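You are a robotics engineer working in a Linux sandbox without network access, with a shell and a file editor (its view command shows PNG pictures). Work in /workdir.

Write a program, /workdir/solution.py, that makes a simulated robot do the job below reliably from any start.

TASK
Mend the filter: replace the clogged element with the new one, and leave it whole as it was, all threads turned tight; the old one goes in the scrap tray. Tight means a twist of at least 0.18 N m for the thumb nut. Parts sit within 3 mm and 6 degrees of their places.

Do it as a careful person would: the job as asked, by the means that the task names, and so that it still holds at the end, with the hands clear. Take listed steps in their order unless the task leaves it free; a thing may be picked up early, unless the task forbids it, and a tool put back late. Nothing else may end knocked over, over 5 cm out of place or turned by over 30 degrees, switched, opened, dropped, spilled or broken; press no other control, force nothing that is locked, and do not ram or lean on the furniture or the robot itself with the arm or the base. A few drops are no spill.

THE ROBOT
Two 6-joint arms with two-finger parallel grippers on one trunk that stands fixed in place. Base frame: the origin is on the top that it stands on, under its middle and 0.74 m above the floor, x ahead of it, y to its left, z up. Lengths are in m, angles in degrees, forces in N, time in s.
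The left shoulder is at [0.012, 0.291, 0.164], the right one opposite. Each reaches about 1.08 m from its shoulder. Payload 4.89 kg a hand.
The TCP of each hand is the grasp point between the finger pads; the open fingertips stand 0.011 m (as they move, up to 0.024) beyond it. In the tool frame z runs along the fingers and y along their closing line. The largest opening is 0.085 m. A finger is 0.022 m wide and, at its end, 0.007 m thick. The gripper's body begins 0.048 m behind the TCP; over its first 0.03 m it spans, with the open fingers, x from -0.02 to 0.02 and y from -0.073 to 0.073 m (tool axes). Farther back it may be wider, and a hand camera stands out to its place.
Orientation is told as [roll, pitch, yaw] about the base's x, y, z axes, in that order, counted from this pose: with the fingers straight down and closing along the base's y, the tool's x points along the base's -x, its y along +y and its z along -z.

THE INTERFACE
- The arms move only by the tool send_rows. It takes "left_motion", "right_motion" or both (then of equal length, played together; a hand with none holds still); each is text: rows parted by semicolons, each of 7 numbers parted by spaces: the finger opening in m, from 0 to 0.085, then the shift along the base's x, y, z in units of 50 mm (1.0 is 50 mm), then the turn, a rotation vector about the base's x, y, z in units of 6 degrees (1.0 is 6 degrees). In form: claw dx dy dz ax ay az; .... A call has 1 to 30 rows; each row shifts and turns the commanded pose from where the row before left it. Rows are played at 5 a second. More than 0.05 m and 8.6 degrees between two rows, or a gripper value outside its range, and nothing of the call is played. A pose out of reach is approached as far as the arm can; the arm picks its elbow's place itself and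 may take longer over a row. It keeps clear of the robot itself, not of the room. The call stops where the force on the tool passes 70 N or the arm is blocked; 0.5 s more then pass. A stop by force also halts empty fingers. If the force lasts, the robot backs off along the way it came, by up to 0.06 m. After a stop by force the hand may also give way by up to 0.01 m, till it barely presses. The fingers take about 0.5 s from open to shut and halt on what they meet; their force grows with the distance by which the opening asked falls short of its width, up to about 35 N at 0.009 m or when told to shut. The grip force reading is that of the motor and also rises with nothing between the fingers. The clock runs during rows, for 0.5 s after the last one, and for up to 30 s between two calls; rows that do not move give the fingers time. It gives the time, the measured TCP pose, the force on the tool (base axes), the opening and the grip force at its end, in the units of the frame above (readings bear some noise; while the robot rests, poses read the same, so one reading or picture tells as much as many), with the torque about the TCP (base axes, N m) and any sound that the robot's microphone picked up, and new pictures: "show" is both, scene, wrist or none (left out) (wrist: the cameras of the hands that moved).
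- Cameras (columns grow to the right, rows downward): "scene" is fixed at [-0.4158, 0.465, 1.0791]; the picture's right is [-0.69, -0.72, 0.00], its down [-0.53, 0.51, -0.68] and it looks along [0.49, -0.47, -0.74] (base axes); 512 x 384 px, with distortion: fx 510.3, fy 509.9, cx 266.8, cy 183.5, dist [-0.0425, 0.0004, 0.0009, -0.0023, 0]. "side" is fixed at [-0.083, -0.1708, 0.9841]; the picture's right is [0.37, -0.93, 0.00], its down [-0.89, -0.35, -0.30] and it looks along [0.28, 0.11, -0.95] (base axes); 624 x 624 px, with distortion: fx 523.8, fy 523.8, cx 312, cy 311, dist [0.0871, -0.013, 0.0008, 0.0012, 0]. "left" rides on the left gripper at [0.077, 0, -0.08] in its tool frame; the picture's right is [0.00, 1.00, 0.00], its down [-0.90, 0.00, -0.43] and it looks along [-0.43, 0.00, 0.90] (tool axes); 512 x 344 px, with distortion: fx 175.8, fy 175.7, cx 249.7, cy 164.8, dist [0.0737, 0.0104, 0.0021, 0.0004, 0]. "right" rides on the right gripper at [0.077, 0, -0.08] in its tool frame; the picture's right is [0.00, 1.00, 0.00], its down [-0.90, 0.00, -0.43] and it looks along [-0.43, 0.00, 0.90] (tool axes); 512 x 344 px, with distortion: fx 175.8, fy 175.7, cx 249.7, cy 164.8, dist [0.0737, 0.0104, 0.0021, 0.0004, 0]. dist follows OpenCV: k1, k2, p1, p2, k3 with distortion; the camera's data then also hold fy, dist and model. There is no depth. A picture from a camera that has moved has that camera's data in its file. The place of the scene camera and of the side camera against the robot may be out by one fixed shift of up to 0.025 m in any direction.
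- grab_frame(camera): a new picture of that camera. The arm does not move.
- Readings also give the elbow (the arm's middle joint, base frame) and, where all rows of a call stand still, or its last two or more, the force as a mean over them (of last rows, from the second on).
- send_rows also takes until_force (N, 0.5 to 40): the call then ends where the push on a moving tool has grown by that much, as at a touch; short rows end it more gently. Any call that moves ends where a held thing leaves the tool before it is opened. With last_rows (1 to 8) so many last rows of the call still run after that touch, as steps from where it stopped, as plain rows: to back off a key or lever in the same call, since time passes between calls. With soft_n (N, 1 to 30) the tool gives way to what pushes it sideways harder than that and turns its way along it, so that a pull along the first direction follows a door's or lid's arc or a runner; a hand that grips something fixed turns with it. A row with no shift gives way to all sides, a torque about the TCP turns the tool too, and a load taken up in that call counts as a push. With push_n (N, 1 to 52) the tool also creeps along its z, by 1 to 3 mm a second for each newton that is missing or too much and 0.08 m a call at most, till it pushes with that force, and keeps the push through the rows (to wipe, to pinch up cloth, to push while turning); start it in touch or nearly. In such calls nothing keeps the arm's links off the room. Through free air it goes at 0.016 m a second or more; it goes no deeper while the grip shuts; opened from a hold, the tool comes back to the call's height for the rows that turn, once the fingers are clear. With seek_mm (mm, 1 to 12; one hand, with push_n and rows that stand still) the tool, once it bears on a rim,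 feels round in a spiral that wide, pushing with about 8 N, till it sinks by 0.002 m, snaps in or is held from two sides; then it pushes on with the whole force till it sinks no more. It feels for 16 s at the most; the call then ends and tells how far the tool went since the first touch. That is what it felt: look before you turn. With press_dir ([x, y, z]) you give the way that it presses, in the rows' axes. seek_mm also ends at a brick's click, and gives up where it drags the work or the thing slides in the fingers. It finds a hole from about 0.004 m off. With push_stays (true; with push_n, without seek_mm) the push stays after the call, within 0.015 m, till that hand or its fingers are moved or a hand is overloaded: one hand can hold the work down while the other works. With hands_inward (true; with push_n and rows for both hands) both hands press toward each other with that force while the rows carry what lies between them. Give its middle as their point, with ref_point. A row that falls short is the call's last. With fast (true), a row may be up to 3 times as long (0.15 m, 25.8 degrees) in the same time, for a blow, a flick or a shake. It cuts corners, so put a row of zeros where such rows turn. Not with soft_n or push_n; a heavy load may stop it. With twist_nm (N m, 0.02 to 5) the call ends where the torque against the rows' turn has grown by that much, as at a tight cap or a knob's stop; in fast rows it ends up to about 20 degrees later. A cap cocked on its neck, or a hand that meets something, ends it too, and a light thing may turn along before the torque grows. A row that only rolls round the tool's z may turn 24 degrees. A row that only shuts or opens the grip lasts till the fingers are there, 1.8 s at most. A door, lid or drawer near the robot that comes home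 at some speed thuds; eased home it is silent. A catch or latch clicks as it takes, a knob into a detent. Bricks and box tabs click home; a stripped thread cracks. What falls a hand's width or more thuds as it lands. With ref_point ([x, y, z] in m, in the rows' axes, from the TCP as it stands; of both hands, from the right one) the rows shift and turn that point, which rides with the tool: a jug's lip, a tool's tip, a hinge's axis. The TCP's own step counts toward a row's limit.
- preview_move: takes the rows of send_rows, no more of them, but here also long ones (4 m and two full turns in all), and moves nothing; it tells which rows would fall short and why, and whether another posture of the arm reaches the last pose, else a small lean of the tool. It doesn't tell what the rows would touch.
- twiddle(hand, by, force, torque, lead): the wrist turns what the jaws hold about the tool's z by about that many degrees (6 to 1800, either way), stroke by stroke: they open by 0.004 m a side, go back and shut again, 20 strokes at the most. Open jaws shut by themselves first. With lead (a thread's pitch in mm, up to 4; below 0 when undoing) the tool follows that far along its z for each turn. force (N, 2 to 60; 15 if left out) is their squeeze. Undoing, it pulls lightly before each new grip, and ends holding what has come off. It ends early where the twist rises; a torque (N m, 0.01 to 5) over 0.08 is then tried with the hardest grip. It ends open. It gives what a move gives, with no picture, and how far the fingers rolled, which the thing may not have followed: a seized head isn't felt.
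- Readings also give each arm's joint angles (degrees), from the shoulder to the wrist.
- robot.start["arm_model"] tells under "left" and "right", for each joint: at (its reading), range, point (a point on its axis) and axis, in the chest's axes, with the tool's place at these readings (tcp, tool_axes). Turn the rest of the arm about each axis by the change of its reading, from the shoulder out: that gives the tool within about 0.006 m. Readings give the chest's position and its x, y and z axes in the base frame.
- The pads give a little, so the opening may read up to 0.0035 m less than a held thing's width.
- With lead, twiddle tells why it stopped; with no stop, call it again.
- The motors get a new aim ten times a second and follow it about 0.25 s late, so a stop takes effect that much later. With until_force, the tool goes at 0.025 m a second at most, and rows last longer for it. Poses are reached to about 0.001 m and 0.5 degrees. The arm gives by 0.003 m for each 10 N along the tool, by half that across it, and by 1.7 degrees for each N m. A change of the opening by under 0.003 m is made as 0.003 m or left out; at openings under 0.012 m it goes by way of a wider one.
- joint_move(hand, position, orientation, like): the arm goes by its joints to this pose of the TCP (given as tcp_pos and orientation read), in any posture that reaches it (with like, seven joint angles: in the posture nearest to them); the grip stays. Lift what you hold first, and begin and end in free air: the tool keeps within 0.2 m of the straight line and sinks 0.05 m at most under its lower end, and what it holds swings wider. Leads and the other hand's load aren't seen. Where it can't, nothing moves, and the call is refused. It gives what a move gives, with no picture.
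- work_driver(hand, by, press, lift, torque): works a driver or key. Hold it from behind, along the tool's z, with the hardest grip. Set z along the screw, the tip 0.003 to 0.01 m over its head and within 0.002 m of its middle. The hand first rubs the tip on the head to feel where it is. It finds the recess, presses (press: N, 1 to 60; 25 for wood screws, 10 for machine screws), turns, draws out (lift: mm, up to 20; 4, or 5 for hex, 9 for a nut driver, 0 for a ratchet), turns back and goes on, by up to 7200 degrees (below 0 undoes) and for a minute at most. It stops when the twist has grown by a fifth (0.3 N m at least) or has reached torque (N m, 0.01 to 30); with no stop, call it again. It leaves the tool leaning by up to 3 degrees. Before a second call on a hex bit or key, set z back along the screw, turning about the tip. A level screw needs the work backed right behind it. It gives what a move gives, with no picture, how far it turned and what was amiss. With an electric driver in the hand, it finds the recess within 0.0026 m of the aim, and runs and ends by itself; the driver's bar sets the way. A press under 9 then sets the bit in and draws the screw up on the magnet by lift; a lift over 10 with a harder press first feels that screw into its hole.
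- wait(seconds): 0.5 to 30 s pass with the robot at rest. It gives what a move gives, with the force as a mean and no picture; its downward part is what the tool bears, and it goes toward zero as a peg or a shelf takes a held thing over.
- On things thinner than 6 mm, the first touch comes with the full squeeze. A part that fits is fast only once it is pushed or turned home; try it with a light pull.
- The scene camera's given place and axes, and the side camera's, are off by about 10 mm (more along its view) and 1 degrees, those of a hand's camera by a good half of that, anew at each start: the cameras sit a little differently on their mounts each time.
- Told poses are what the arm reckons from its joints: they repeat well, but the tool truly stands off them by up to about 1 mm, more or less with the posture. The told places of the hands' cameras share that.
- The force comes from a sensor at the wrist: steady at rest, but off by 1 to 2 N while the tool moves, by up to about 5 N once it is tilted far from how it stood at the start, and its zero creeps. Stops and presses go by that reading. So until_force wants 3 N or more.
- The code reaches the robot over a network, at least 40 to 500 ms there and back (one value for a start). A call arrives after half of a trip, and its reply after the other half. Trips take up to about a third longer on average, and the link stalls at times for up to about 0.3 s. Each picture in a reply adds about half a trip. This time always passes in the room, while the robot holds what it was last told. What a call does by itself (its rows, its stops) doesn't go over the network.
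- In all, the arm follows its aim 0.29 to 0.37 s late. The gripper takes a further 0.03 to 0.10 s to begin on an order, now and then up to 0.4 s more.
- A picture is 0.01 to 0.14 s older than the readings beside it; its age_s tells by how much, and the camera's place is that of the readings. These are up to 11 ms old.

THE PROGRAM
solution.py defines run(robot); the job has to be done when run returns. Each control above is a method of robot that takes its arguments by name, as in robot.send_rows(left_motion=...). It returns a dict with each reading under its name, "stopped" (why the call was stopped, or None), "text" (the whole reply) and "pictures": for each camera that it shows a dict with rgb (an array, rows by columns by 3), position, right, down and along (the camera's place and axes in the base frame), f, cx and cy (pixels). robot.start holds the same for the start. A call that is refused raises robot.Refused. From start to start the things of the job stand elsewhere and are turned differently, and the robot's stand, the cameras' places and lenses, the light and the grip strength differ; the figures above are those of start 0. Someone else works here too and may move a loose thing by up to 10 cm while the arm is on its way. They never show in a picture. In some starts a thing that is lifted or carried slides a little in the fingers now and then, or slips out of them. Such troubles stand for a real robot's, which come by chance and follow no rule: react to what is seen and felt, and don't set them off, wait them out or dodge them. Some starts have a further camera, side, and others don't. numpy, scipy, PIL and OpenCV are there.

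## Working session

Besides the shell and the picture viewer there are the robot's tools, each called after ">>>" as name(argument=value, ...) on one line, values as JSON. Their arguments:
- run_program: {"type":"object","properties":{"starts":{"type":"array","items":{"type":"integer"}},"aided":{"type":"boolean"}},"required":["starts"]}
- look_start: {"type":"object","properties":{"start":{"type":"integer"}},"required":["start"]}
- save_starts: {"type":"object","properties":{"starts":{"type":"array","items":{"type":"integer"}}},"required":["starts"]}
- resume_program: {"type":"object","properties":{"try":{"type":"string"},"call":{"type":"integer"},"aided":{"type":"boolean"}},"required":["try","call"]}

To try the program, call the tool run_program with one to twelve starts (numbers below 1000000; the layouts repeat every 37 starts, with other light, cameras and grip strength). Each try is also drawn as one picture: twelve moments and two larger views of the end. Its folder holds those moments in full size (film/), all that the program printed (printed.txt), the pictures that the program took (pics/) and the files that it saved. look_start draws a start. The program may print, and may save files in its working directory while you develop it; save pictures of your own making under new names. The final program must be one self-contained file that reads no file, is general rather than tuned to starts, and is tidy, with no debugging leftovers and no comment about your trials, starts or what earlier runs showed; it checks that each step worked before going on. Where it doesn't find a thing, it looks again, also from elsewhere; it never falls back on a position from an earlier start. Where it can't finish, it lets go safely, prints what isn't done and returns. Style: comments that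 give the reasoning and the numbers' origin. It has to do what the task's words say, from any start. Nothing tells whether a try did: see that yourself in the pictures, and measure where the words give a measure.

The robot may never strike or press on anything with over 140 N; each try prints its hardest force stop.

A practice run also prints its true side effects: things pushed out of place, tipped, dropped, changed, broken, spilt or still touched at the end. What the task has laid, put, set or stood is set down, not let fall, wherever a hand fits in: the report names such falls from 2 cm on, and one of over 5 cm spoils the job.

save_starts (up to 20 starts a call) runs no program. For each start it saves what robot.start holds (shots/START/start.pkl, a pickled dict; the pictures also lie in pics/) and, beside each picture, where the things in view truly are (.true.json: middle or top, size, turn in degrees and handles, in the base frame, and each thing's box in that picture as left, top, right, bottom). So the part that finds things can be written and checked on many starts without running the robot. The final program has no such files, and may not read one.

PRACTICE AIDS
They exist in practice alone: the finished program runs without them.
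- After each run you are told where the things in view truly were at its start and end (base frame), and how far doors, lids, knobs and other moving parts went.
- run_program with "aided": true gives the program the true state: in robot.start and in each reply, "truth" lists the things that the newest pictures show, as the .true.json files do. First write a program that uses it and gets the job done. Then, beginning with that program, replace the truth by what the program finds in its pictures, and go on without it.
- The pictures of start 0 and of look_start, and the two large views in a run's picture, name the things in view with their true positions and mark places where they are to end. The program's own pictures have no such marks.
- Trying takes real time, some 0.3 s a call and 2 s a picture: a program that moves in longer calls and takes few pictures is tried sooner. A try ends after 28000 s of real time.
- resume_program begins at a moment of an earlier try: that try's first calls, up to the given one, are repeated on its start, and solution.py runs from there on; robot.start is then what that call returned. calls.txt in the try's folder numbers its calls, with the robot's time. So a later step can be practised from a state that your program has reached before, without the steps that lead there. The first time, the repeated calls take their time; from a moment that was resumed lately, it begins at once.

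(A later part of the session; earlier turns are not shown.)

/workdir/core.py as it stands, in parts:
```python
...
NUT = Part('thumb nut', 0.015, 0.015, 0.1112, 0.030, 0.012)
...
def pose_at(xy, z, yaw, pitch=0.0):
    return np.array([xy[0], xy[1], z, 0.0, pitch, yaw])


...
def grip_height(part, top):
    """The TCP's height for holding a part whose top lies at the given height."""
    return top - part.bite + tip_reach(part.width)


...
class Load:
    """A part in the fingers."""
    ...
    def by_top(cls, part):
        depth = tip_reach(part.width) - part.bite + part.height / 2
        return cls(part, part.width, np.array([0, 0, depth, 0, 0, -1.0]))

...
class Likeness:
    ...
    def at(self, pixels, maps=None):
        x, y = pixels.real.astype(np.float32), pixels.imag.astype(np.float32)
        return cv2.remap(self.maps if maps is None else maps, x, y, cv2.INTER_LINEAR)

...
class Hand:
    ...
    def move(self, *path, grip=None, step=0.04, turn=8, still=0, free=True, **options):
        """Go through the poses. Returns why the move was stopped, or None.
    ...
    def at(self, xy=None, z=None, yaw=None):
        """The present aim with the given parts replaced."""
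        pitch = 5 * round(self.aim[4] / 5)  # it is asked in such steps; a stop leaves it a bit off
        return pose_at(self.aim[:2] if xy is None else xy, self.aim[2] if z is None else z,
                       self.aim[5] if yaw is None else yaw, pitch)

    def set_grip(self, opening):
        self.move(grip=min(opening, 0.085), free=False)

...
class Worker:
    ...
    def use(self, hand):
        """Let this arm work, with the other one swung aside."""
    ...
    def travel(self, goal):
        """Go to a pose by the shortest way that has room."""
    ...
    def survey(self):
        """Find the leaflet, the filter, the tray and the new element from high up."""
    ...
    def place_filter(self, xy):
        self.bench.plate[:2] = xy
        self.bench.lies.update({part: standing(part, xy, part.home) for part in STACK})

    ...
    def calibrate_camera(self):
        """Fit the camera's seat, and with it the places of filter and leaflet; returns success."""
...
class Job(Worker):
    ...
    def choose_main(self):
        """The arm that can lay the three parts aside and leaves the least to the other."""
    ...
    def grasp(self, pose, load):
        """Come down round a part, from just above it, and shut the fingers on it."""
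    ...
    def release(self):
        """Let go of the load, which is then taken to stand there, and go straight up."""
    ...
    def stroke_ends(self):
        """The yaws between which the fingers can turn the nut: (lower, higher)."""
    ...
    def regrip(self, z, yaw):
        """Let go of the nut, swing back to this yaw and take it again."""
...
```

>>> run_program(starts=[149,154,158,159,160,161,162,163,164,166,167,168])

```text
start 149: the program ran to its end; ended at 796 s after 443 calls; force stops 0; side effects: none; picture: runs/037_start149/film.png
truly, at the start (base frame, m): new element middle [0.055, 0.171, 0.024], turned -44.0 degrees; filter bowl middle [0.095, 0.04, 0.064], turned -88.0 degrees; thumb nut middle [0.095, 0.04, 0.104], turned -88.0 degrees; clogged element middle [0.095, 0.04, 0.056], turned -90.0 degrees; scrap tray top [0.195, -0.222, 0.004], turned -92.0 degrees; light switch rocker middle [0.484, 0.25, 0.453], turned to 7.0 degrees (shut -7.0, open 7.0); scrap tray middle [0.195, -0.222, 0.013], turned -92.0 degrees; filter leaflet middle [0.228, 0.126, 0.136], turned -83.0 degrees; grease tin middle [0.205, -0.585, 0.012], turned -90.0 degrees
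truly, at the end (base frame, m): new element middle [0.095, 0.04, 0.056], turned -33.0 degrees; filter bowl middle [0.096, 0.04, 0.064], turned -87.0 degrees; thumb nut middle [0.095, 0.04, 0.104], turned -136.0 degrees; clogged element middle [0.206, -0.219, 0.028], turned -176.0 degrees; scrap tray top [0.195, -0.222, 0.004], turned -92.0 degrees; filter leaflet middle [0.228, 0.126, 0.136], turned -83.0 degrees; light switch rocker middle [0.484, 0.25, 0.453], turned to 7.0 degrees (shut -7.0, open 7.0)
truly, parts that move: light switch rocker turns from -7 (shut) to 7 (open) degrees: 7 at the start, 7 to 7 on the way, 7 at the end; brown box lid flap turns from 90 (shut) to 0 (open) degrees: 0 at the start, 0 to 0 on the way, 0 at the end
Done: the filter is whole, its nut is tight and the old element is in the tray.

start 154: the program ran to its end; ended at 677 s after 355 calls; force stops 0; side effects: none; picture: runs/037_start154/film.png
truly, at the start (base frame, m): new element middle [0.188, -0.173, 0.024], turned -34.0 degrees; spring seat middle [0.105, -0.04, 0.086], turned 90.0 degrees; filter bowl middle [0.105, -0.04, 0.064], turned 90.0 degrees; thumb nut middle [0.105, -0.04, 0.104], turned 90.0 degrees; clogged element middle [0.105, -0.04, 0.056], turned 90.0 degrees; scrap tray top [0.09, 0.153, 0.004], turned 97.0 degrees
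truly, at the end (base frame, m): new element middle [0.105, -0.039, 0.056], turned -34.0 degrees; spring seat middle [0.105, -0.039, 0.086], turned 3.0 degrees; filter bowl middle [0.104, -0.04, 0.064], turned 90.0 degrees; thumb nut middle [0.105, -0.04, 0.104], turned 116.0 degrees; clogged element middle [0.096, 0.15, 0.028], turned 93.0 degrees; scrap tray top [0.09, 0.153, 0.004], turned 97.0 degrees
Trying again: the spring seat does not stand where it should.
Done: the filter is whole, its nut is tight and the old element is in the tray.

start 158: the program ran to its end; ended at 754 s after 512 calls; force stops 0; side effects: none; picture: runs/037_start158/film.png
truly, at the start (base frame, m): new element middle [0.078, 0.233, 0.024], turned -10.0 degrees; spring seat middle [0.095, 0.04, 0.086], turned -90.0 degrees; filter bowl middle [0.095, 0.04, 0.064], turned -90.0 degrees; thumb nut middle [0.095, 0.04, 0.104], turned -90.0 degrees; clogged element middle [0.095, 0.04, 0.056], turned -90.0 degrees; scrap tray top [0.08, -0.211, 0.004], turned -95.0 degrees; filter leaflet middle [0.354, -0.017, 0.133], turned -96.0 degrees
truly, at the end (base frame, m): new element middle [0.095, 0.04, 0.056], turned 60.0 degrees; spring seat middle [0.095, 0.041, 0.086], turned -83.0 degrees; filter bowl middle [0.096, 0.04, 0.064], turned -89.0 degrees; thumb nut middle [0.095, 0.04, 0.104], turned -104.0 degrees; clogged element middle [0.079, -0.178, 0.028], turned -159.0 degrees; scrap tray top [0.08, -0.211, 0.004], turned -95.0 degrees; filter leaflet middle [0.354, -0.017, 0.133], turned -96.0 degrees; scrap tray middle [0.08, -0.211, 0.013], turned -95.0 degrees
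Done: the filter is whole, its nut is tight and the old element is in the tray.

start 159: the program ran to its end; ended at 674 s after 315 calls; force stops 0; side effects: none; picture: runs/037_start159/film.png
truly, at the start (base frame, m): new element middle [0.101, 0.146, 0.024], turned 67.0 degrees; spring seat middle [0.145, -0.01, 0.086], turned -90.0 degrees; filter bowl middle [0.145, -0.01, 0.064], turned -90.0 degrees; thumb nut middle [0.145, -0.01, 0.104], turned -90.0 degrees; clogged element middle [0.145, -0.01, 0.056], turned -90.0 degrees; scrap tray top [0.137, -0.191, 0.004], turned -112.0 degrees; light switch rocker middle [0.534, 0.2, 0.453], turned to 7.0 degrees (shut -7.0, open 7.0); filter leaflet middle [0.416, -0.027, 0.133], turned -91.0 degrees
truly, at the end (base frame, m): new element middle [0.145, -0.01, 0.056], turned 97.0 degrees; spring seat middle [0.145, -0.01, 0.086], turned -89.0 degrees; filter bowl middle [0.145, -0.011, 0.064], turned -90.0 degrees; thumb nut middle [0.145, -0.01, 0.104], turned -45.0 degrees; clogged element middle [0.14, -0.183, 0.028], turned -94.0 degrees; scrap tray top [0.137, -0.191, 0.004], turned -112.0 degrees; filter leaflet middle [0.416, -0.027, 0.133], turned -91.0 degrees
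truly, parts that move: light switch rocker turns from -7 (shut) to 7 (open) degrees: 7 at the start, 7 to 7 on the way, 7 at the end
Done: the filter is whole, its nut is tight and the old element is in the tray.

start 160: the program ran to its end; ended at 574 s after 318 calls; force stops 0; side effects: none; picture: runs/037_start160/film.png
truly, at the start (base frame, m): new element middle [0.047, 0.102, 0.024], turned 69.0 degrees; spring seat middle [0.145, -0.01, 0.086], turned -90.0 degrees; filter bowl middle [0.145, -0.01, 0.064], turned -90.0 degrees; thumb nut middle [0.145, -0.01, 0.104], turned -90.0 degrees; clogged element middle [0.145, -0.01, 0.056], turned -90.0 degrees; scrap tray top [0.11, -0.242, 0.004], turned -92.0 degrees; light switch rocker middle [0.534, 0.2, 0.453], turned to 7.0 degrees (shut -7.0, open 7.0); filter leaflet middle [0.364, 0.015, 0.133], turned -97.0 degrees
truly, at the end (base frame, m): new element middle [0.145, -0.01, 0.056], turned 58.0 degrees; spring seat middle [0.145, -0.01, 0.086], turned -89.0 degrees; filter bowl middle [0.145, -0.011, 0.064], turned -90.0 degrees; thumb nut middle [0.145, -0.01, 0.104], turned -45.0 degrees; clogged element middle [0.114, -0.233, 0.028], turned -91.0 degrees; scrap tray top [0.11, -0.242, 0.004], turned -92.0 degrees; light switch rocker middle [0.534, 0.2, 0.453], turned to 7.0 degrees (shut -7.0, open 7.0); filter leaflet middle [0.364, 0.015, 0.133], turned -97.0 degrees
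truly, parts that move: light switch rocker turns from -7 (shut) to 7 (open) degrees: 7 at the start, 7 to 7 on the way, 7 at the end
Done: the filter is whole, its nut is tight and the old element is in the tray.

start 161: the program ran to its end; ended at 560 s after 315 calls; force stops 0; side effects: none; picture: runs/037_start161/film.png
truly, at the start (base frame, m): new element middle [0.229, 0.16, 0.024], turned -106.0 degrees; spring seat middle [0.145, 0.09, 0.086], turned -90.0 degrees; filter bowl middle [0.145, 0.09, 0.064], turned -90.0 degrees; thumb nut middle [0.145, 0.09, 0.104], turned -90.0 degrees; clogged element middle [0.145, 0.09, 0.056], turned -90.0 degrees; scrap tray top [0.067, -0.165, 0.004], turned -62.0 degrees; light switch rocker middle [0.534, 0.3, 0.453], turned to 7.0 degrees (shut -7.0, open 7.0); filter leaflet middle [0.381, 0.165, 0.133], turned -94.0 degrees
truly, at the end (base frame, m): new element middle [0.145, 0.09, 0.056], turned -115.0 degrees; spring seat middle [0.144, 0.09, 0.086], turned -72.0 degrees; filter bowl middle [0.145, 0.089, 0.064], turned -90.0 degrees; thumb nut middle [0.145, 0.09, 0.104], turned -65.0 degrees; clogged element middle [0.07, -0.159, 0.028], turned -91.0 degrees; scrap tray top [0.067, -0.165, 0.004], turned -62.0 degrees; filter leaflet middle [0.381, 0.165, 0.133], turned -94.0 degrees; light switch rocker middle [0.534, 0.3, 0.453], turned to 7.0 degrees (shut -7.0, open 7.0)
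truly, parts that move: light switch rocker turns from -7 (shut) to 7 (open) degrees: 7 at the start, 7 to 7 on the way, 7 at the end
Done: the filter is whole, its nut is tight and the old element is in the tray.

start 162: the program ran to its end; ended at 618 s after 342 calls; force stops 0; side effects: none; picture: runs/037_start162/film.png
truly, at the start (base frame, m): new element middle [0.032, 0.117, 0.024], turned 164.0 degrees; spring seat middle [0.145, -0.01, 0.086], turned -90.0 degrees; filter bowl middle [0.145, -0.01, 0.064], turned -90.0 degrees; thumb nut middle [0.145, -0.01, 0.104], turned -90.0 degrees; clogged element middle [0.145, -0.01, 0.056], turned -90.0 degrees; scrap tray top [0.144, -0.174, 0.004], turned -122.0 degrees; filter leaflet middle [0.376, -0.119, 0.133], turned -91.0 degrees
truly, at the end (base frame, m): new element middle [0.145, -0.01, 0.056], turned 165.0 degrees; spring seat middle [0.144, -0.01, 0.086], turned -118.0 degrees; filter bowl middle [0.146, -0.01, 0.064], turned -90.0 degrees; thumb nut middle [0.145, -0.01, 0.104], turned -53.0 degrees; clogged element middle [0.147, -0.165, 0.028], turned -91.0 degrees; scrap tray top [0.144, -0.174, 0.004], turned -122.0 degrees; light switch rocker middle [0.534, 0.2, 0.453], turned to 7.0 degrees (shut -7.0, open 7.0); filter leaflet middle [0.376, -0.119, 0.133], turned -91.0 degrees
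truly, parts that move: light switch rocker turns from -7 (shut) to 7 (open) degrees: 7 at the start, 7 to 7 on the way, 7 at the end
Trying again: the spring seat does not stand where it should.
Done: the filter is whole, its nut is tight and the old element is in the tray.

start 163: the program ran to its end; ended at 663 s after 337 calls; force stops 0; side effects: none; picture: runs/037_start163/film.png
truly, at the start (base frame, m): new element middle [0.025, 0.221, 0.024], turned -121.0 degrees; spring seat middle [0.145, -0.01, 0.086], turned -90.0 degrees; filter bowl middle [0.145, -0.01, 0.064], turned -90.0 degrees; thumb nut middle [0.145, -0.01, 0.104], turned -90.0 degrees; clogged element middle [0.145, -0.01, 0.056], turned -90.0 degrees; scrap tray top [0.223, -0.28, 0.004], turned -84.0 degrees; light switch rocker middle [0.534, 0.2, 0.453], turned to 7.0 degrees (shut -7.0, open 7.0); filter leaflet middle [0.403, -0.061, 0.133], turned -89.0 degrees; scrap tray middle [0.223, -0.28, 0.013], turned -84.0 degrees
truly, at the end (base frame, m): new element middle [0.145, -0.01, 0.056], turned -115.0 degrees; spring seat middle [0.145, -0.01, 0.086], turned -88.0 degrees; filter bowl middle [0.145, -0.009, 0.064], turned -90.0 degrees; thumb nut middle [0.145, -0.01, 0.104], turned -46.0 degrees; clogged element middle [0.231, -0.246, 0.028], turned -89.0 degrees; scrap tray top [0.223, -0.28, 0.004], turned -84.0 degrees; filter leaflet middle [0.403, -0.061, 0.133], turned -89.0 degrees; scrap tray middle [0.223, -0.28, 0.013], turned -84.0 degrees
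truly, parts that move: light switch rocker turns from -7 (shut) to 7 (open) degrees: 7 at the start, 7 to 7 on the way, 7 at the end
Trying again: the spring seat does not stand where it should.
Done: the filter is whole, its nut is tight and the old element is in the tray.

start 164: the program ran to its end; ended at 664 s after 317 calls; force stops 0; side effects: none; picture: runs/037_start164/film.png
truly, at the start (base frame, m): new element middle [0.168, 0.17, 0.024], turned 159.0 degrees; spring seat middle [0.145, -0.01, 0.086], turned -90.0 degrees; filter bowl middle [0.145, -0.01, 0.064], turned -90.0 degrees; thumb nut middle [0.145, -0.01, 0.104], turned -90.0 degrees; clogged element middle [0.145, -0.01, 0.056], turned -90.0 degrees; scrap tray top [0.101, -0.18, 0.004], turned -129.0 degrees; filter leaflet middle [0.406, -0.06, 0.133], turned -94.0 degrees
truly, at the end (base frame, m): new element middle [0.145, -0.01, 0.056], turned 159.0 degrees; spring seat middle [0.146, -0.01, 0.086], turned -89.0 degrees; filter bowl middle [0.145, -0.01, 0.064], turned -90.0 degrees; thumb nut middle [0.145, -0.01, 0.104], turned -88.0 degrees; clogged element middle [0.105, -0.174, 0.028], turned -91.0 degrees; scrap tray top [0.101, -0.18, 0.004], turned -129.0 degrees; filter leaflet middle [0.406, -0.06, 0.133], turned -94.0 degrees
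Done: the filter is whole, its nut is tight and the old element is in the tray.

start 166: the program ran to its end; ended at 534 s after 311 calls; force stops 0; side effects: none; picture: runs/037_start166/film.png
truly, at the start (base frame, m): new element middle [0.073, 0.199, 0.024], turned -78.0 degrees; spring seat middle [0.145, 0.09, 0.086], turned -90.0 degrees; filter bowl middle [0.145, 0.09, 0.064], turned -90.0 degrees; thumb nut middle [0.145, 0.09, 0.104], turned -90.0 degrees; clogged element middle [0.145, 0.09, 0.056], turned -90.0 degrees; scrap tray top [0.091, -0.171, 0.004], turned -119.0 degrees; filter leaflet middle [0.4, 0.126, 0.133], turned -90.0 degrees; light switch rocker middle [0.534, 0.3, 0.453], turned to 7.0 degrees (shut -7.0, open 7.0)
truly, at the end (base frame, m): new element middle [0.145, 0.09, 0.056], turned -79.0 degrees; spring seat middle [0.145, 0.09, 0.086], turned -91.0 degrees; filter bowl middle [0.146, 0.09, 0.064], turned -90.0 degrees; thumb nut middle [0.145, 0.09, 0.104], turned -56.0 degrees; clogged element middle [0.088, -0.175, 0.028], turned -89.0 degrees; scrap tray top [0.091, -0.171, 0.004], turned -119.0 degrees; scrap tray middle [0.091, -0.171, 0.013], turned -119.0 degrees; filter leaflet middle [0.4, 0.126, 0.133], turned -90.0 degrees
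truly, parts that move: light switch rocker turns from -7 (shut) to 7 (open) degrees: 7 at the start, 7 to 7 on the way, 7 at the end
Done: the filter is whole, its nut is tight and the old element is in the tray.

start 167: the program ran to its end; ended at 641 s after 336 calls; force stops 0; side effects: none; picture: runs/037_start167/film.png
truly, at the start (base frame, m): new element middle [0.101, 0.13, 0.024], turned -116.0 degrees; spring seat middle [0.145, -0.01, 0.086], turned -90.0 degrees; filter bowl middle [0.145, -0.01, 0.064], turned -90.0 degrees; thumb nut middle [0.145, -0.01, 0.104], turned -90.0 degrees; clogged element middle [0.145, -0.01, 0.056], turned -90.0 degrees; scrap tray top [0.069, -0.177, 0.004], turned -79.0 degrees; light switch rocker middle [0.534, 0.2, 0.453], turned to 7.0 degrees (shut -7.0, open 7.0); filter leaflet middle [0.395, 0.101, 0.133], turned -90.0 degrees
truly, at the end (base frame, m): new element middle [0.145, -0.011, 0.056], turned -116.0 degrees; spring seat middle [0.146, -0.01, 0.086], turned -89.0 degrees; filter bowl middle [0.145, -0.011, 0.064], turned -90.0 degrees; thumb nut middle [0.145, -0.01, 0.104], turned -171.0 degrees; clogged element middle [0.075, -0.171, 0.028], turned -91.0 degrees; scrap tray top [0.069, -0.177, 0.004], turned -79.0 degrees; filter leaflet middle [0.395, 0.101, 0.133], turned -90.0 degrees; light switch rocker middle [0.534, 0.2, 0.453], turned to 7.0 degrees (shut -7.0, open 7.0)
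truly, parts that move: light switch rocker turns from -7 (shut) to 7 (open) degrees: 7 at the start, 7 to 7 on the way, 7 at the end
Trying again: the thumb nut does not stand where it should.
Done: the filter is whole, its nut is tight and the old element is in the tray.

start 168: the program ran to its end; ended at 705 s after 336 calls; force stops 0; side effects: none; picture: runs/037_start168/film.png
truly, at the start (base frame, m): new element middle [0.083, 0.171, 0.024], turned -130.0 degrees; spring seat middle [0.145, 0.09, 0.086], turned -90.0 degrees; filter bowl middle [0.145, 0.09, 0.064], turned -90.0 degrees; thumb nut middle [0.145, 0.09, 0.104], turned -90.0 degrees; clogged element middle [0.145, 0.09, 0.056], turned -90.0 degrees; scrap tray top [0.057, -0.142, 0.004], turned -119.0 degrees; filter leaflet middle [0.389, 0.011, 0.133], turned -91.0 degrees; light switch rocker middle [0.534, 0.3, 0.453], turned to 7.0 degrees (shut -7.0, open 7.0)
truly, at the end (base frame, m): new element middle [0.145, 0.09, 0.056], turned -132.0 degrees; spring seat middle [0.145, 0.09, 0.086], turned -91.0 degrees; filter bowl middle [0.145, 0.09, 0.064], turned -90.0 degrees; thumb nut middle [0.145, 0.09, 0.104], turned -42.0 degrees; clogged element middle [0.065, -0.139, 0.028], turned -89.0 degrees; scrap tray top [0.057, -0.142, 0.004], turned -119.0 degrees; filter leaflet middle [0.389, 0.011, 0.133], turned -91.0 degrees; scrap tray middle [0.057, -0.142, 0.013], turned -119.0 degrees
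truly, parts that move: light switch rocker turns from -7 (shut) to 7 (open) degrees: 7 at the start, 7 to 7 on the way, 7 at the end
Trying again: the new element does not stand where it should.
Done: the filter is whole, its nut is tight and the old element is in the tray.
```

```bash
cd /workdir; cat > stats.sh <<'EOF'
#!/bin/bash
L=$(ls /workdir/runs/$1*/log.txt)
echo -n "survey min fits: "; grep -h "^survey" $L | sed 's/.*\[//; s/\]//' | awk '{for(i=1;i<=4;i++) if(!m[i]||$i<m[i]) m[i]=$i} END{print m[1],m[2],m[3],m[4],NR}'
echo -n "tighten: "; grep -h "^tighten" $L | awk '{printf "%s/%s ",$2,$3} END{print ""}'
echo -n "leant/short: "; grep -l "leant\|out of reach" $L | tr '\n' ' '; echo
echo -n "sought: "; grep -h "^sought" $L | wc -l
grep -H "^wiggled\|^tray True\|^review" $L | sed 's/.*start//; s/.log.txt//' | cut -c1-110
echo -n "least travel room: "; grep -h "^  travel" $L | awk '{print $5}' | sort -n | head -6 | tr '\n' ' '; echo
EOF
chmod +x stats.sh; ./stats.sh 037; ./stats.sh 03[34] | grep -v "^tighten"
cat > f_tight.py <<'EOF'


def undo(job):
    hand = job.hand
    low, high = job.stroke_ends()
    z = grip_height(NUT, NUT.home)
    hand.set_grip(NUT.width + 0.01)
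    job.travel(pose_at(job.bench.stud, z + 0.022, low))
    job.grasp(pose_at(job.bench.stud, z, low), Load.by_top(NUT))
    idle, out = hand.twist, []
    for step in range(1, 16):
        hand.move(hand.at(yaw=low + 2 * step), free=False)
        out.append(round(hand.twist - idle, 2))
    print('undo torque', out)
    job.release()
    job.place_filter(job.bench.stud)
_prep, _leave = Job.prepare, Job.leave
def prepare(self): _prep(self); undo(self)
def leave(self): undo(self); _leave(self)
Job.prepare, Job.leave = prepare, leave
EOF
cat core.py f_tight.py > solution.py
```

```text
survey min fits: 0.33 0.25 0.6 0.46 12
tighten: 12/0.46 33/0.51 24/0.44 33/0.41 36/0.34 21/0.44 33/0.42 30/0.44 36/0.38 21/0.42 30/0.42 30/0.41 
leant/short: 
sought: 5
154:review bowl [12.4, -116.4] [132.9, -34.8] 0.31
154:review bowl [12.4, -116.4] [133.2, -35.6] 0.31
154:review bowl [12.4, -116.4] [133.4, -34.2] 0.3
154:review bowl [12.4, -116.4] [133.2, -35.0] 0.31
162:review new element [41.6, 119.8] [40.9, 110.2] 0.59
least travel room: 10.6 10.6 10.6 10.8 10.9 10.9 
survey min fits: 0.32 0.27 0.53 0.59 24
leant/short: /workdir/runs/034_start149/log.txt /workdir/runs/034_start154/log.txt 
sought: 19
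134:review new element [14.7, 118.7] [17.0, 113.4] 0.28
134:review new element [14.7, 118.7] [24.8, 106.0] 0.37
137:review new element [22.5, 119.2] [23.0, 111.3] 0.47
137:review new element [22.5, 119.2] [23.1, 110.6] 0.28
144:review new element [8.4, 133.1] [13.9, 120.2] 0.34
144:review new element [8.4, 133.1] [142.7, -38.6] 0.28
145:wiggled new element 13.1 [0.2, 0.1]
145:review new element [11.7, 124.2] [17.4, 122.7] 0.5
147:review new element [20.4, 118.5] [17.3, 111.9] 0.26
147:review new element [20.4, 118.5] [27.7, 105.7] 0.31
150:review spring seat [191.9, -116.4] [192.0, -112.3] 0.66
150:review spring seat [192.0, -112.3] [191.3, -111.5] 0.65
150:review spring seat [191.3, -111.5] [192.5, -112.0] 0.64
154:wiggled bowl 8.6 [0.2, -0.3]
least travel room: 8.8 8.8 10.5 10.5 10.8 10.8 
```

>>> run_program(starts=[5,8])

```text
start 5: the program ran to its end; ended at 629 s after 354 calls; force stops 0; side effects: none; picture: runs/038_start5/film.png
truly, at the start (base frame, m): new element middle [0.066, 0.075, 0.024], turned 98.0 degrees; spring seat middle [0.145, -0.01, 0.086], turned -90.0 degrees; filter bowl middle [0.145, -0.01, 0.064], turned -90.0 degrees; thumb nut middle [0.145, -0.01, 0.104], turned -90.0 degrees; clogged element middle [0.145, -0.01, 0.056], turned -90.0 degrees; scrap tray top [0.141, -0.16, 0.004], turned -74.0 degrees; light switch rocker middle [0.533, 0.2, 0.453], turned to 7.0 degrees (shut -7.0, open 7.0); filter leaflet middle [0.355, -0.014, 0.133], turned -92.0 degrees
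truly, at the end (base frame, m): new element middle [0.145, -0.01, 0.056], turned 88.0 degrees; spring seat middle [0.145, -0.01, 0.086], turned -89.0 degrees; filter bowl middle [0.145, -0.01, 0.064], turned -90.0 degrees; thumb nut middle [0.145, -0.01, 0.104], turned -148.0 degrees; clogged element middle [0.142, -0.157, 0.028], turned -91.0 degrees; scrap tray top [0.141, -0.16, 0.004], turned -74.0 degrees; light switch rocker middle [0.533, 0.2, 0.453], turned to 7.0 degrees (shut -7.0, open 7.0); filter leaflet middle [0.355, -0.014, 0.133], turned -92.0 degrees
truly, parts that move: light switch rocker turns from -7 (shut) to 7 (open) degrees: 7 at the start, 7 to 7 on the way, 7 at the end
undo torque [-0.09, -0.08, -0.07, -0.09, -0.06, -0.06, -0.05, -0.05, -0.03, -0.03, -0.03, -0.03, -0.02, -0.03, -0.03]
Done: the filter is whole, its nut is tight and the old element is in the tray.
undo torque [-0.4, -0.26, -0.32, -0.29, -0.21, -0.24, -0.18, -0.2, -0.16, -0.16, -0.13, -0.14, -0.15, -0.14, -0.15]

start 8: the program ran to its end; ended at 644 s after 347 calls; force stops 0; side effects: none; picture: runs/038_start8/film.png
truly, at the start (base frame, m): new element middle [0.122, 0.229, 0.024], turned 145.0 degrees; spring seat middle [0.145, 0.09, 0.086], turned -90.0 degrees; filter bowl middle [0.145, 0.09, 0.064], turned -90.0 degrees; thumb nut middle [0.145, 0.09, 0.104], turned -90.0 degrees; clogged element middle [0.145, 0.09, 0.056], turned -90.0 degrees; scrap tray top [0.113, -0.188, 0.004], turned -121.0 degrees; light switch rocker middle [0.534, 0.3, 0.453], turned to 7.0 degrees (shut -7.0, open 7.0); grease tin middle [0.255, -0.535, 0.012], turned -90.0 degrees; scrap tray middle [0.113, -0.188, 0.013], turned -121.0 degrees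; bolt carton middle [0.17, -0.53, 0.012], turned -95.0 degrees; filter leaflet middle [0.389, 0.098, 0.133], turned -79.0 degrees
truly, at the end (base frame, m): new element middle [0.145, 0.09, 0.056], turned 146.0 degrees; spring seat middle [0.145, 0.09, 0.086], turned -90.0 degrees; filter bowl middle [0.145, 0.09, 0.064], turned -90.0 degrees; thumb nut middle [0.145, 0.09, 0.104], turned -136.0 degrees; clogged element middle [0.115, -0.156, 0.028], turned -89.0 degrees; scrap tray top [0.113, -0.188, 0.004], turned -121.0 degrees; scrap tray middle [0.113, -0.188, 0.013], turned -121.0 degrees; filter leaflet middle [0.389, 0.098, 0.133], turned -79.0 degrees
truly, parts that move: light switch rocker turns from -7 (shut) to 7 (open) degrees: 7 at the start, 7 to 7 on the way, 7 at the end
undo torque [-0.09, 0.0, -0.05, -0.05, -0.04, -0.04, -0.03, 0.0, 0.02, 0.05, -0.01, 0.01, 0.01, -0.01, -0.01]
Done: the filter is whole, its nut is tight and the old element is in the tray.
undo torque [-0.13, -0.16, -0.07, -0.16, -0.17, -0.14, -0.12, -0.13, -0.09, -0.02, -0.07, 0.0, -0.04, -0.03, -0.04]
```

```bash
cd /workdir; for s in 5 8; do echo == $s; grep -B22 "^tighten" runs/038_start$s/log.txt | sed 's/err \[[^]]*\]//' | cut -c1-135; done
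```

```text
== 5
    l 559.6 [145.2, -9.9, 124.0] [-0.3, 0.1, -67.7]  F [0.3, -0.5, -0.2] Tz 0.0 op 0.0405 
    l 560.8 [145.1, -10.0, 124.2] [-0.3, 0.0, -67.8]  F [-0.3, -0.5, 0.8] Tz 0.03 op 0.0293 
    l 563.6 [145.0, -10.2, 123.8] [-0.3, 0.0, -212.2]  F [-0.5, -0.2, 2.6] Tz 0.05 op 0.0293 {'twist_nm': 0.12}
    l 564.8 [145.1, -10.2, 122.9] [-0.3, 0.0, -212.2]  F [0.0, -0.1, 0.1] Tz 0.01 op 0.0401 
    l 566.8 [145.1, -10.0, 123.6] [-0.1, 0.0, -68.0]  F [-0.4, 0.0, -1.0] Tz 0.01 op 0.0401 
    l 568.0 [145.1, -10.0, 123.7] [-0.1, -0.1, -68.1]  F [-0.1, -0.5, -0.1] Tz 0.0 op 0.0296 
    l 569.6 [145.1, -10.1, 123.5] [-0.1, -0.1, -145.8]  F [0.1, -1.6, -0.6] Tz -0.14 op 0.0293 {'twist_nm': 0.12} stopped in row 5 (lef
    l 570.8 [145.1, -10.1, 123.5] [0.0, -0.1, -145.2]  F [-0.7, -0.8, -0.6] Tz 0.01 op 0.0401 
    l 572.4 [145.0, -10.1, 123.4] [0.0, -0.1, -67.2]  F [-0.1, -0.4, -0.1] Tz 0.01 op 0.0401 
    l 573.6 [145.1, -10.1, 123.6] [0.0, -0.1, -67.3]  F [1.1, 0.9, 1.4] Tz 0.07 op 0.03 
    l 574.6 [145.1, -10.1, 123.5] [0.0, -0.1, -70.6]  F [0.4, 1.4, 0.4] Tz 0.22 op 0.03 
    l 575.6 [145.1, -10.0, 123.5] [0.0, -0.1, -73.6]  F [-0.7, -0.8, -0.5] Tz 0.18 op 0.03 
    l 576.5 [145.1, -10.0, 123.4] [0.1, -0.1, -76.5]  F [-1.1, -0.3, -0.7] Tz 0.19 op 0.03 
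    l 577.5 [145.0, -10.0, 123.4] [0.1, -0.1, -79.3]  F [0.5, -0.1, -0.1] Tz 0.33 op 0.03 
    l 578.5 [145.1, -10.0, 123.4] [0.1, -0.2, -82.2]  F [-0.4, -0.6, -0.3] Tz 0.32 op 0.03 
    l 579.5 [145.1, -10.0, 123.3] [0.1, -0.2, -85.5]  F [-1.0, -0.7, -0.4] Tz 0.25 op 0.03 
    l 580.5 [145.1, -9.9, 123.3] [0.0, -0.1, -88.6]  F [-0.5, -0.3, -0.1] Tz 0.17 op 0.0296 
    l 581.5 [145.1, -9.9, 123.3] [0.0, 0.0, -91.6]  F [-0.1, -0.3, -0.3] Tz 0.16 op 0.0296 
    l 582.5 [145.1, -9.9, 123.3] [0.1, 0.0, -94.5]  F [-0.1, -0.1, 0.1] Tz 0.18 op 0.0293 
    l 583.5 [145.1, -9.8, 123.3] [0.1, 0.0, -97.2]  F [0.1, -0.3, -0.3] Tz 0.33 op 0.0289 
    l 584.5 [145.1, -9.8, 123.3] [0.1, 0.0, -100.4]  F [-0.6, -1.2, -0.9] Tz 0.36 op 0.0293 
    l 585.5 [145.1, -9.8, 123.3] [0.1, 0.0, -103.1]  F [-0.6, -0.2, 0.8] Tz 0.38 op 0.0293 
tighten 36 0.31 0.07
== 8
    r 567.9 [145.3, 89.8, 125.0] [0.1, -0.3, 68.3]  F [0.0, -0.9, 2.5] Tz 0.0 op 0.03 {'twist_nm': 0.12}
    r 569.1 [145.1, 89.8, 124.0] [0.1, -0.3, 68.2]  F [0.7, -0.3, -0.1] Tz -0.02 op 0.0402 
    r 571.2 [145.6, 89.9, 124.7] [0.2, -0.4, 212.3]  F [0.5, 0.0, -0.3] Tz -0.02 op 0.0402 
    r 572.4 [145.4, 90.2, 125.0] [-0.1, 0.0, 212.2]  F [-0.8, 1.1, 0.9] Tz -0.04 op 0.0296 
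    r 574.4 [144.8, 89.7, 124.5] [0.0, 0.1, 68.3]  F [-0.1, -0.6, 2.8] Tz 0.0 op 0.0296 {'twist_nm': 0.12}
    r 575.6 [145.1, 89.7, 123.6] [0.0, 0.1, 68.2]  F [0.4, -0.7, -0.2] Tz -0.01 op 0.0398 
    r 577.7 [145.0, 89.8, 124.5] [0.2, 0.0, 212.2]  F [0.4, 0.1, -0.3] Tz -0.02 op 0.0398 
    r 578.9 [145.0, 90.0, 124.5] [0.1, 0.0, 212.1]  F [-0.3, 1.8, -0.4] Tz 0.0 op 0.0293 
    r 581.0 [145.1, 90.0, 124.1] [0.3, -0.1, 68.3]  F [0.9, -0.4, 2.5] Tz 0.01 op 0.0293 {'twist_nm': 0.12}
    r 582.2 [145.1, 90.1, 123.1] [0.3, -0.1, 68.2]  F [0.3, -0.2, -0.1] Tz -0.02 op 0.0402 
    r 584.2 [145.2, 89.9, 124.0] [0.1, 0.0, 212.3]  F [0.6, -0.3, -0.5] Tz -0.03 op 0.0402 
    r 585.5 [145.4, 90.1, 124.1] [0.1, 0.0, 212.4]  F [0.5, 0.3, -0.3] Tz 0.0 op 0.0293 
    r 587.5 [145.1, 89.7, 123.7] [0.1, 0.0, 68.1]  F [0.5, -1.6, 2.9] Tz 0.0 op 0.0293 {'twist_nm': 0.12}
    r 588.7 [145.1, 89.7, 122.5] [0.1, 0.0, 68.0]  F [0.0, -0.3, -0.1] Tz -0.02 op 0.0406 
    r 590.7 [145.2, 90.0, 122.5] [0.3, -0.1, 212.2]  F [0.6, -0.1, -0.2] Tz -0.02 op 0.0406 
    r 592.0 [145.2, 90.1, 122.8] [0.2, -0.1, 212.2]  F [0.5, 0.4, 0.3] Tz -0.02 op 0.0296 
    r 593.7 [145.3, 90.0, 122.6] [0.2, -0.1, 126.4]  F [0.0, -1.1, 0.4] Tz -0.28 op 0.0289 {'twist_nm': 0.12} stopped in row 6 (right h
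    r 594.9 [145.3, 90.0, 122.6] [0.2, -0.1, 128.5]  F [0.5, -0.3, 0.1] Tz -0.03 op 0.0402 
    r 596.5 [145.2, 89.9, 123.5] [0.0, 0.0, 214.0]  F [0.3, -0.3, -0.4] Tz -0.02 op 0.0402 
    r 597.7 [145.2, 89.9, 123.7] [0.0, 0.0, 214.0]  F [0.0, -2.3, 2.3] Tz -0.02 op 0.0293 
    r 598.8 [145.2, 89.9, 123.7] [0.1, 0.0, 209.6]  F [0.8, 0.4, 1.2] Tz 0.35 op 0.0293 
    r 599.8 [145.2, 90.0, 123.7] [0.1, 0.0, 206.6]  F [0.7, -0.7, 3.2] Tz 0.4 op 0.0293 
tighten 6 0.42 -0.02
```

```bash
cd /workdir; cat > f_tight.py <<'EOF'


def nut_yaw(hand):
    r = hand.robot.grab_frame(camera=hand.name)
    return [t['yaw'] for t in r['truth'] if t['name'] == 'thumb nut'][0]
def turn(job, start, steps, step):
    hand = job.hand
    z = grip_height(NUT, NUT.home)
    job.regrip(z, start)
    idle, out = hand.twist, [f'{nut_yaw(hand):.0f}']
    for k in range(1, steps + 1):
        hand.move(hand.at(yaw=start + step * k), free=False)
        out.append(f'{hand.twist:.2f}@{nut_yaw(hand):.0f}')
    hand.load, load = None, hand.load
    hand.set_grip(0.04)
    print('turn', step, 'idle', idle, *out, 'released', nut_yaw(hand))
    hand.load = load
def run(robot):
    job = Job(robot)
    job.survey(); job.use(job.choose_main()); job.calibrate_camera()
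    hand = job.hand
    low, high = job.stroke_ends()
    z = grip_height(NUT, NUT.home)
    hand.set_grip(NUT.width + 0.01)
    job.travel(pose_at(job.bench.stud, z + 0.022, low))
    print('before', nut_yaw(hand))
    job.grasp(pose_at(job.bench.stud, z, high), Load.by_top(NUT))
    turn(job, high, 15, -3)
    turn(job, high, 10, -3)
    turn(job, low, 25, 4)
    turn(job, high, 30, -4)
    turn(job, low, 8, 3)
EOF
cat core.py f_tight.py > solution.py
```

```text
(no output)
```

>>> run_program(starts=[5,8], aided=true)

```text
start 5: the program ran to its end; ended at 196 s after 234 calls; force stops 0; side effects: none; picture: runs/039_start5/film.png
truly, at the start (base frame, m): new element middle [0.066, 0.075, 0.024], turned 98.0 degrees; spring seat middle [0.145, -0.01, 0.086], turned -90.0 degrees; filter bowl middle [0.145, -0.01, 0.064], turned -90.0 degrees; thumb nut middle [0.145, -0.01, 0.104], turned -90.0 degrees; clogged element middle [0.145, -0.01, 0.056], turned -90.0 degrees; scrap tray top [0.141, -0.16, 0.004], turned -74.0 degrees; light switch rocker middle [0.533, 0.2, 0.453], turned to 7.0 degrees (shut -7.0, open 7.0); filter leaflet middle [0.355, -0.014, 0.133], turned -92.0 degrees
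truly, at the end (base frame, m): new element middle [0.066, 0.075, 0.024], turned 98.0 degrees; spring seat middle [0.145, -0.01, 0.086], turned -90.0 degrees; filter bowl middle [0.145, -0.01, 0.064], turned -90.0 degrees; thumb nut middle [0.145, -0.01, 0.104], turned -116.0 degrees; clogged element middle [0.145, -0.01, 0.056], turned -90.0 degrees; scrap tray top [0.141, -0.16, 0.004], turned -74.0 degrees; scrap tray middle [0.141, -0.16, 0.013], turned -74.0 degrees; filter leaflet middle [0.355, -0.014, 0.133], turned -92.0 degrees
truly, parts that move: light switch rocker turns from -7 (shut) to 7 (open) degrees: 7 at the start, 7 to 7 on the way, 7 at the end
before -90.0
turn -3 idle 0.08 -90 0.14@-91 0.15@-92 0.15@-94 0.17@-97 0.19@-99 0.20@-101 0.27@-104 0.17@-106 0.30@-109 0.38@-111 0.45@-113 0.46@-116 0.50@-118 0.49@-120 0.42@-121 released -121.0
turn -3 idle 0.08 -121 0.16@-121 0.13@-121 0.35@-121 0.50@-122 0.51@-122 0.44@-123 0.42@-123 0.36@-123 0.27@-123 0.24@-123 released -123.0
turn 4 idle -0.12 -123 -0.23@-123 -0.12@-123 -0.19@-123 -0.40@-123 -0.44@-120 -0.40@-116 -0.30@-112 -0.29@-109 -0.24@-104 -0.18@-100 -0.15@-96 -0.14@-92 -0.11@-88 -0.09@-84 -0.05@-80 -0.05@-76 0.02@-72 -0.02@-68 -0.02@-64 -0.03@-60 -0.03@-56 -0.04@-52 -0.01@-48 -0.02@-44 -0.03@-40 released -39.0
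turn -4 idle -0.01 -40 0.04@-44 0.04@-47 0.02@-51 0.02@-55 0.03@-59 0.03@-63 0.02@-68 0.04@-72 0.05@-75 0.06@-79 0.11@-83 0.13@-87 0.13@-91 0.18@-95 0.20@-99 0.24@-103 0.28@-106 0.21@-107 0.18@-107 0.05@-107 0.30@-107 0.36@-110 0.41@-113 0.39@-116 0.52@-119 0.54@-122 0.44@-123 0.38@-123 0.30@-123 0.23@-123 released -123.0
turn 3 idle 0.0 -123 -0.22@-123 -0.15@-123 -0.12@-123 -0.19@-123 -0.30@-123 -0.43@-122 -0.47@-119 -0.42@-116 released -116.0

start 8: the program ran to its end; ended at 199 s after 234 calls; force stops 0; side effects: none; picture: runs/039_start8/film.png
truly, at the start (base frame, m): new element middle [0.122, 0.229, 0.024], turned 145.0 degrees; spring seat middle [0.145, 0.09, 0.086], turned -90.0 degrees; filter bowl middle [0.145, 0.09, 0.064], turned -90.0 degrees; thumb nut middle [0.145, 0.09, 0.104], turned -90.0 degrees; clogged element middle [0.145, 0.09, 0.056], turned -90.0 degrees; scrap tray top [0.113, -0.188, 0.004], turned -121.0 degrees; light switch rocker middle [0.534, 0.3, 0.453], turned to 7.0 degrees (shut -7.0, open 7.0); grease tin middle [0.255, -0.535, 0.012], turned -90.0 degrees; scrap tray middle [0.113, -0.188, 0.013], turned -121.0 degrees; bolt carton middle [0.17, -0.53, 0.012], turned -95.0 degrees; filter leaflet middle [0.389, 0.098, 0.133], turned -79.0 degrees
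truly, at the end (base frame, m): new element middle [0.122, 0.229, 0.024], turned 145.0 degrees; spring seat middle [0.145, 0.09, 0.086], turned -90.0 degrees; filter bowl middle [0.145, 0.09, 0.064], turned -90.0 degrees; thumb nut middle [0.145, 0.09, 0.104], turned -107.0 degrees; clogged element middle [0.145, 0.09, 0.056], turned -90.0 degrees; scrap tray top [0.113, -0.188, 0.004], turned -121.0 degrees; filter leaflet middle [0.389, 0.098, 0.133], turned -79.0 degrees; scrap tray middle [0.113, -0.188, 0.013], turned -121.0 degrees
truly, parts that move: light switch rocker turns from -7 (shut) to 7 (open) degrees: 7 at the start, 7 to 7 on the way, 7 at the end
before -90.0
turn -3 idle 0.01 -90 0.14@-93 0.19@-96 0.20@-98 0.24@-101 0.27@-104 0.34@-107 0.32@-109 0.29@-110 0.25@-110 0.20@-110 0.09@-110 0.25@-110 0.37@-111 0.40@-113 0.43@-115 released -116.0
turn -3 idle 0.05 -116 0.24@-116 0.20@-116 0.10@-116 0.26@-116 0.40@-116 0.44@-118 0.53@-120 0.53@-122 0.46@-123 0.43@-123 released -123.0
turn 4 idle 0.1 -123 -0.27@-123 -0.45@-123 -0.35@-119 -0.41@-115 -0.33@-111 -0.30@-107 -0.21@-103 -0.17@-99 -0.16@-95 -0.13@-91 -0.09@-87 -0.08@-83 -0.06@-79 -0.06@-74 -0.04@-70 -0.03@-66 -0.04@-62 -0.03@-58 -0.02@-54 -0.03@-50 -0.03@-46 -0.04@-42 -0.02@-38 -0.03@-34 -0.03@-30 released -30.0
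turn -4 idle 0.01 -30 0.03@-34 0.03@-37 0.03@-42 0.03@-45 0.03@-49 0.03@-54 0.03@-57 0.03@-61 0.03@-66 0.03@-70 0.04@-73 0.07@-78 0.08@-82 0.10@-85 0.12@-89 0.15@-93 0.17@-97 0.23@-101 0.28@-105 0.31@-109 0.26@-109 0.22@-109 0.08@-109 0.28@-109 0.40@-112 0.46@-114 0.41@-118 0.56@-121 0.45@-121 0.41@-122 released -122.0
turn 3 idle -0.06 -122 -0.18@-122 -0.32@-122 -0.49@-121 -0.46@-118 -0.31@-115 -0.36@-113 -0.31@-110 -0.28@-107 released -107.0
```

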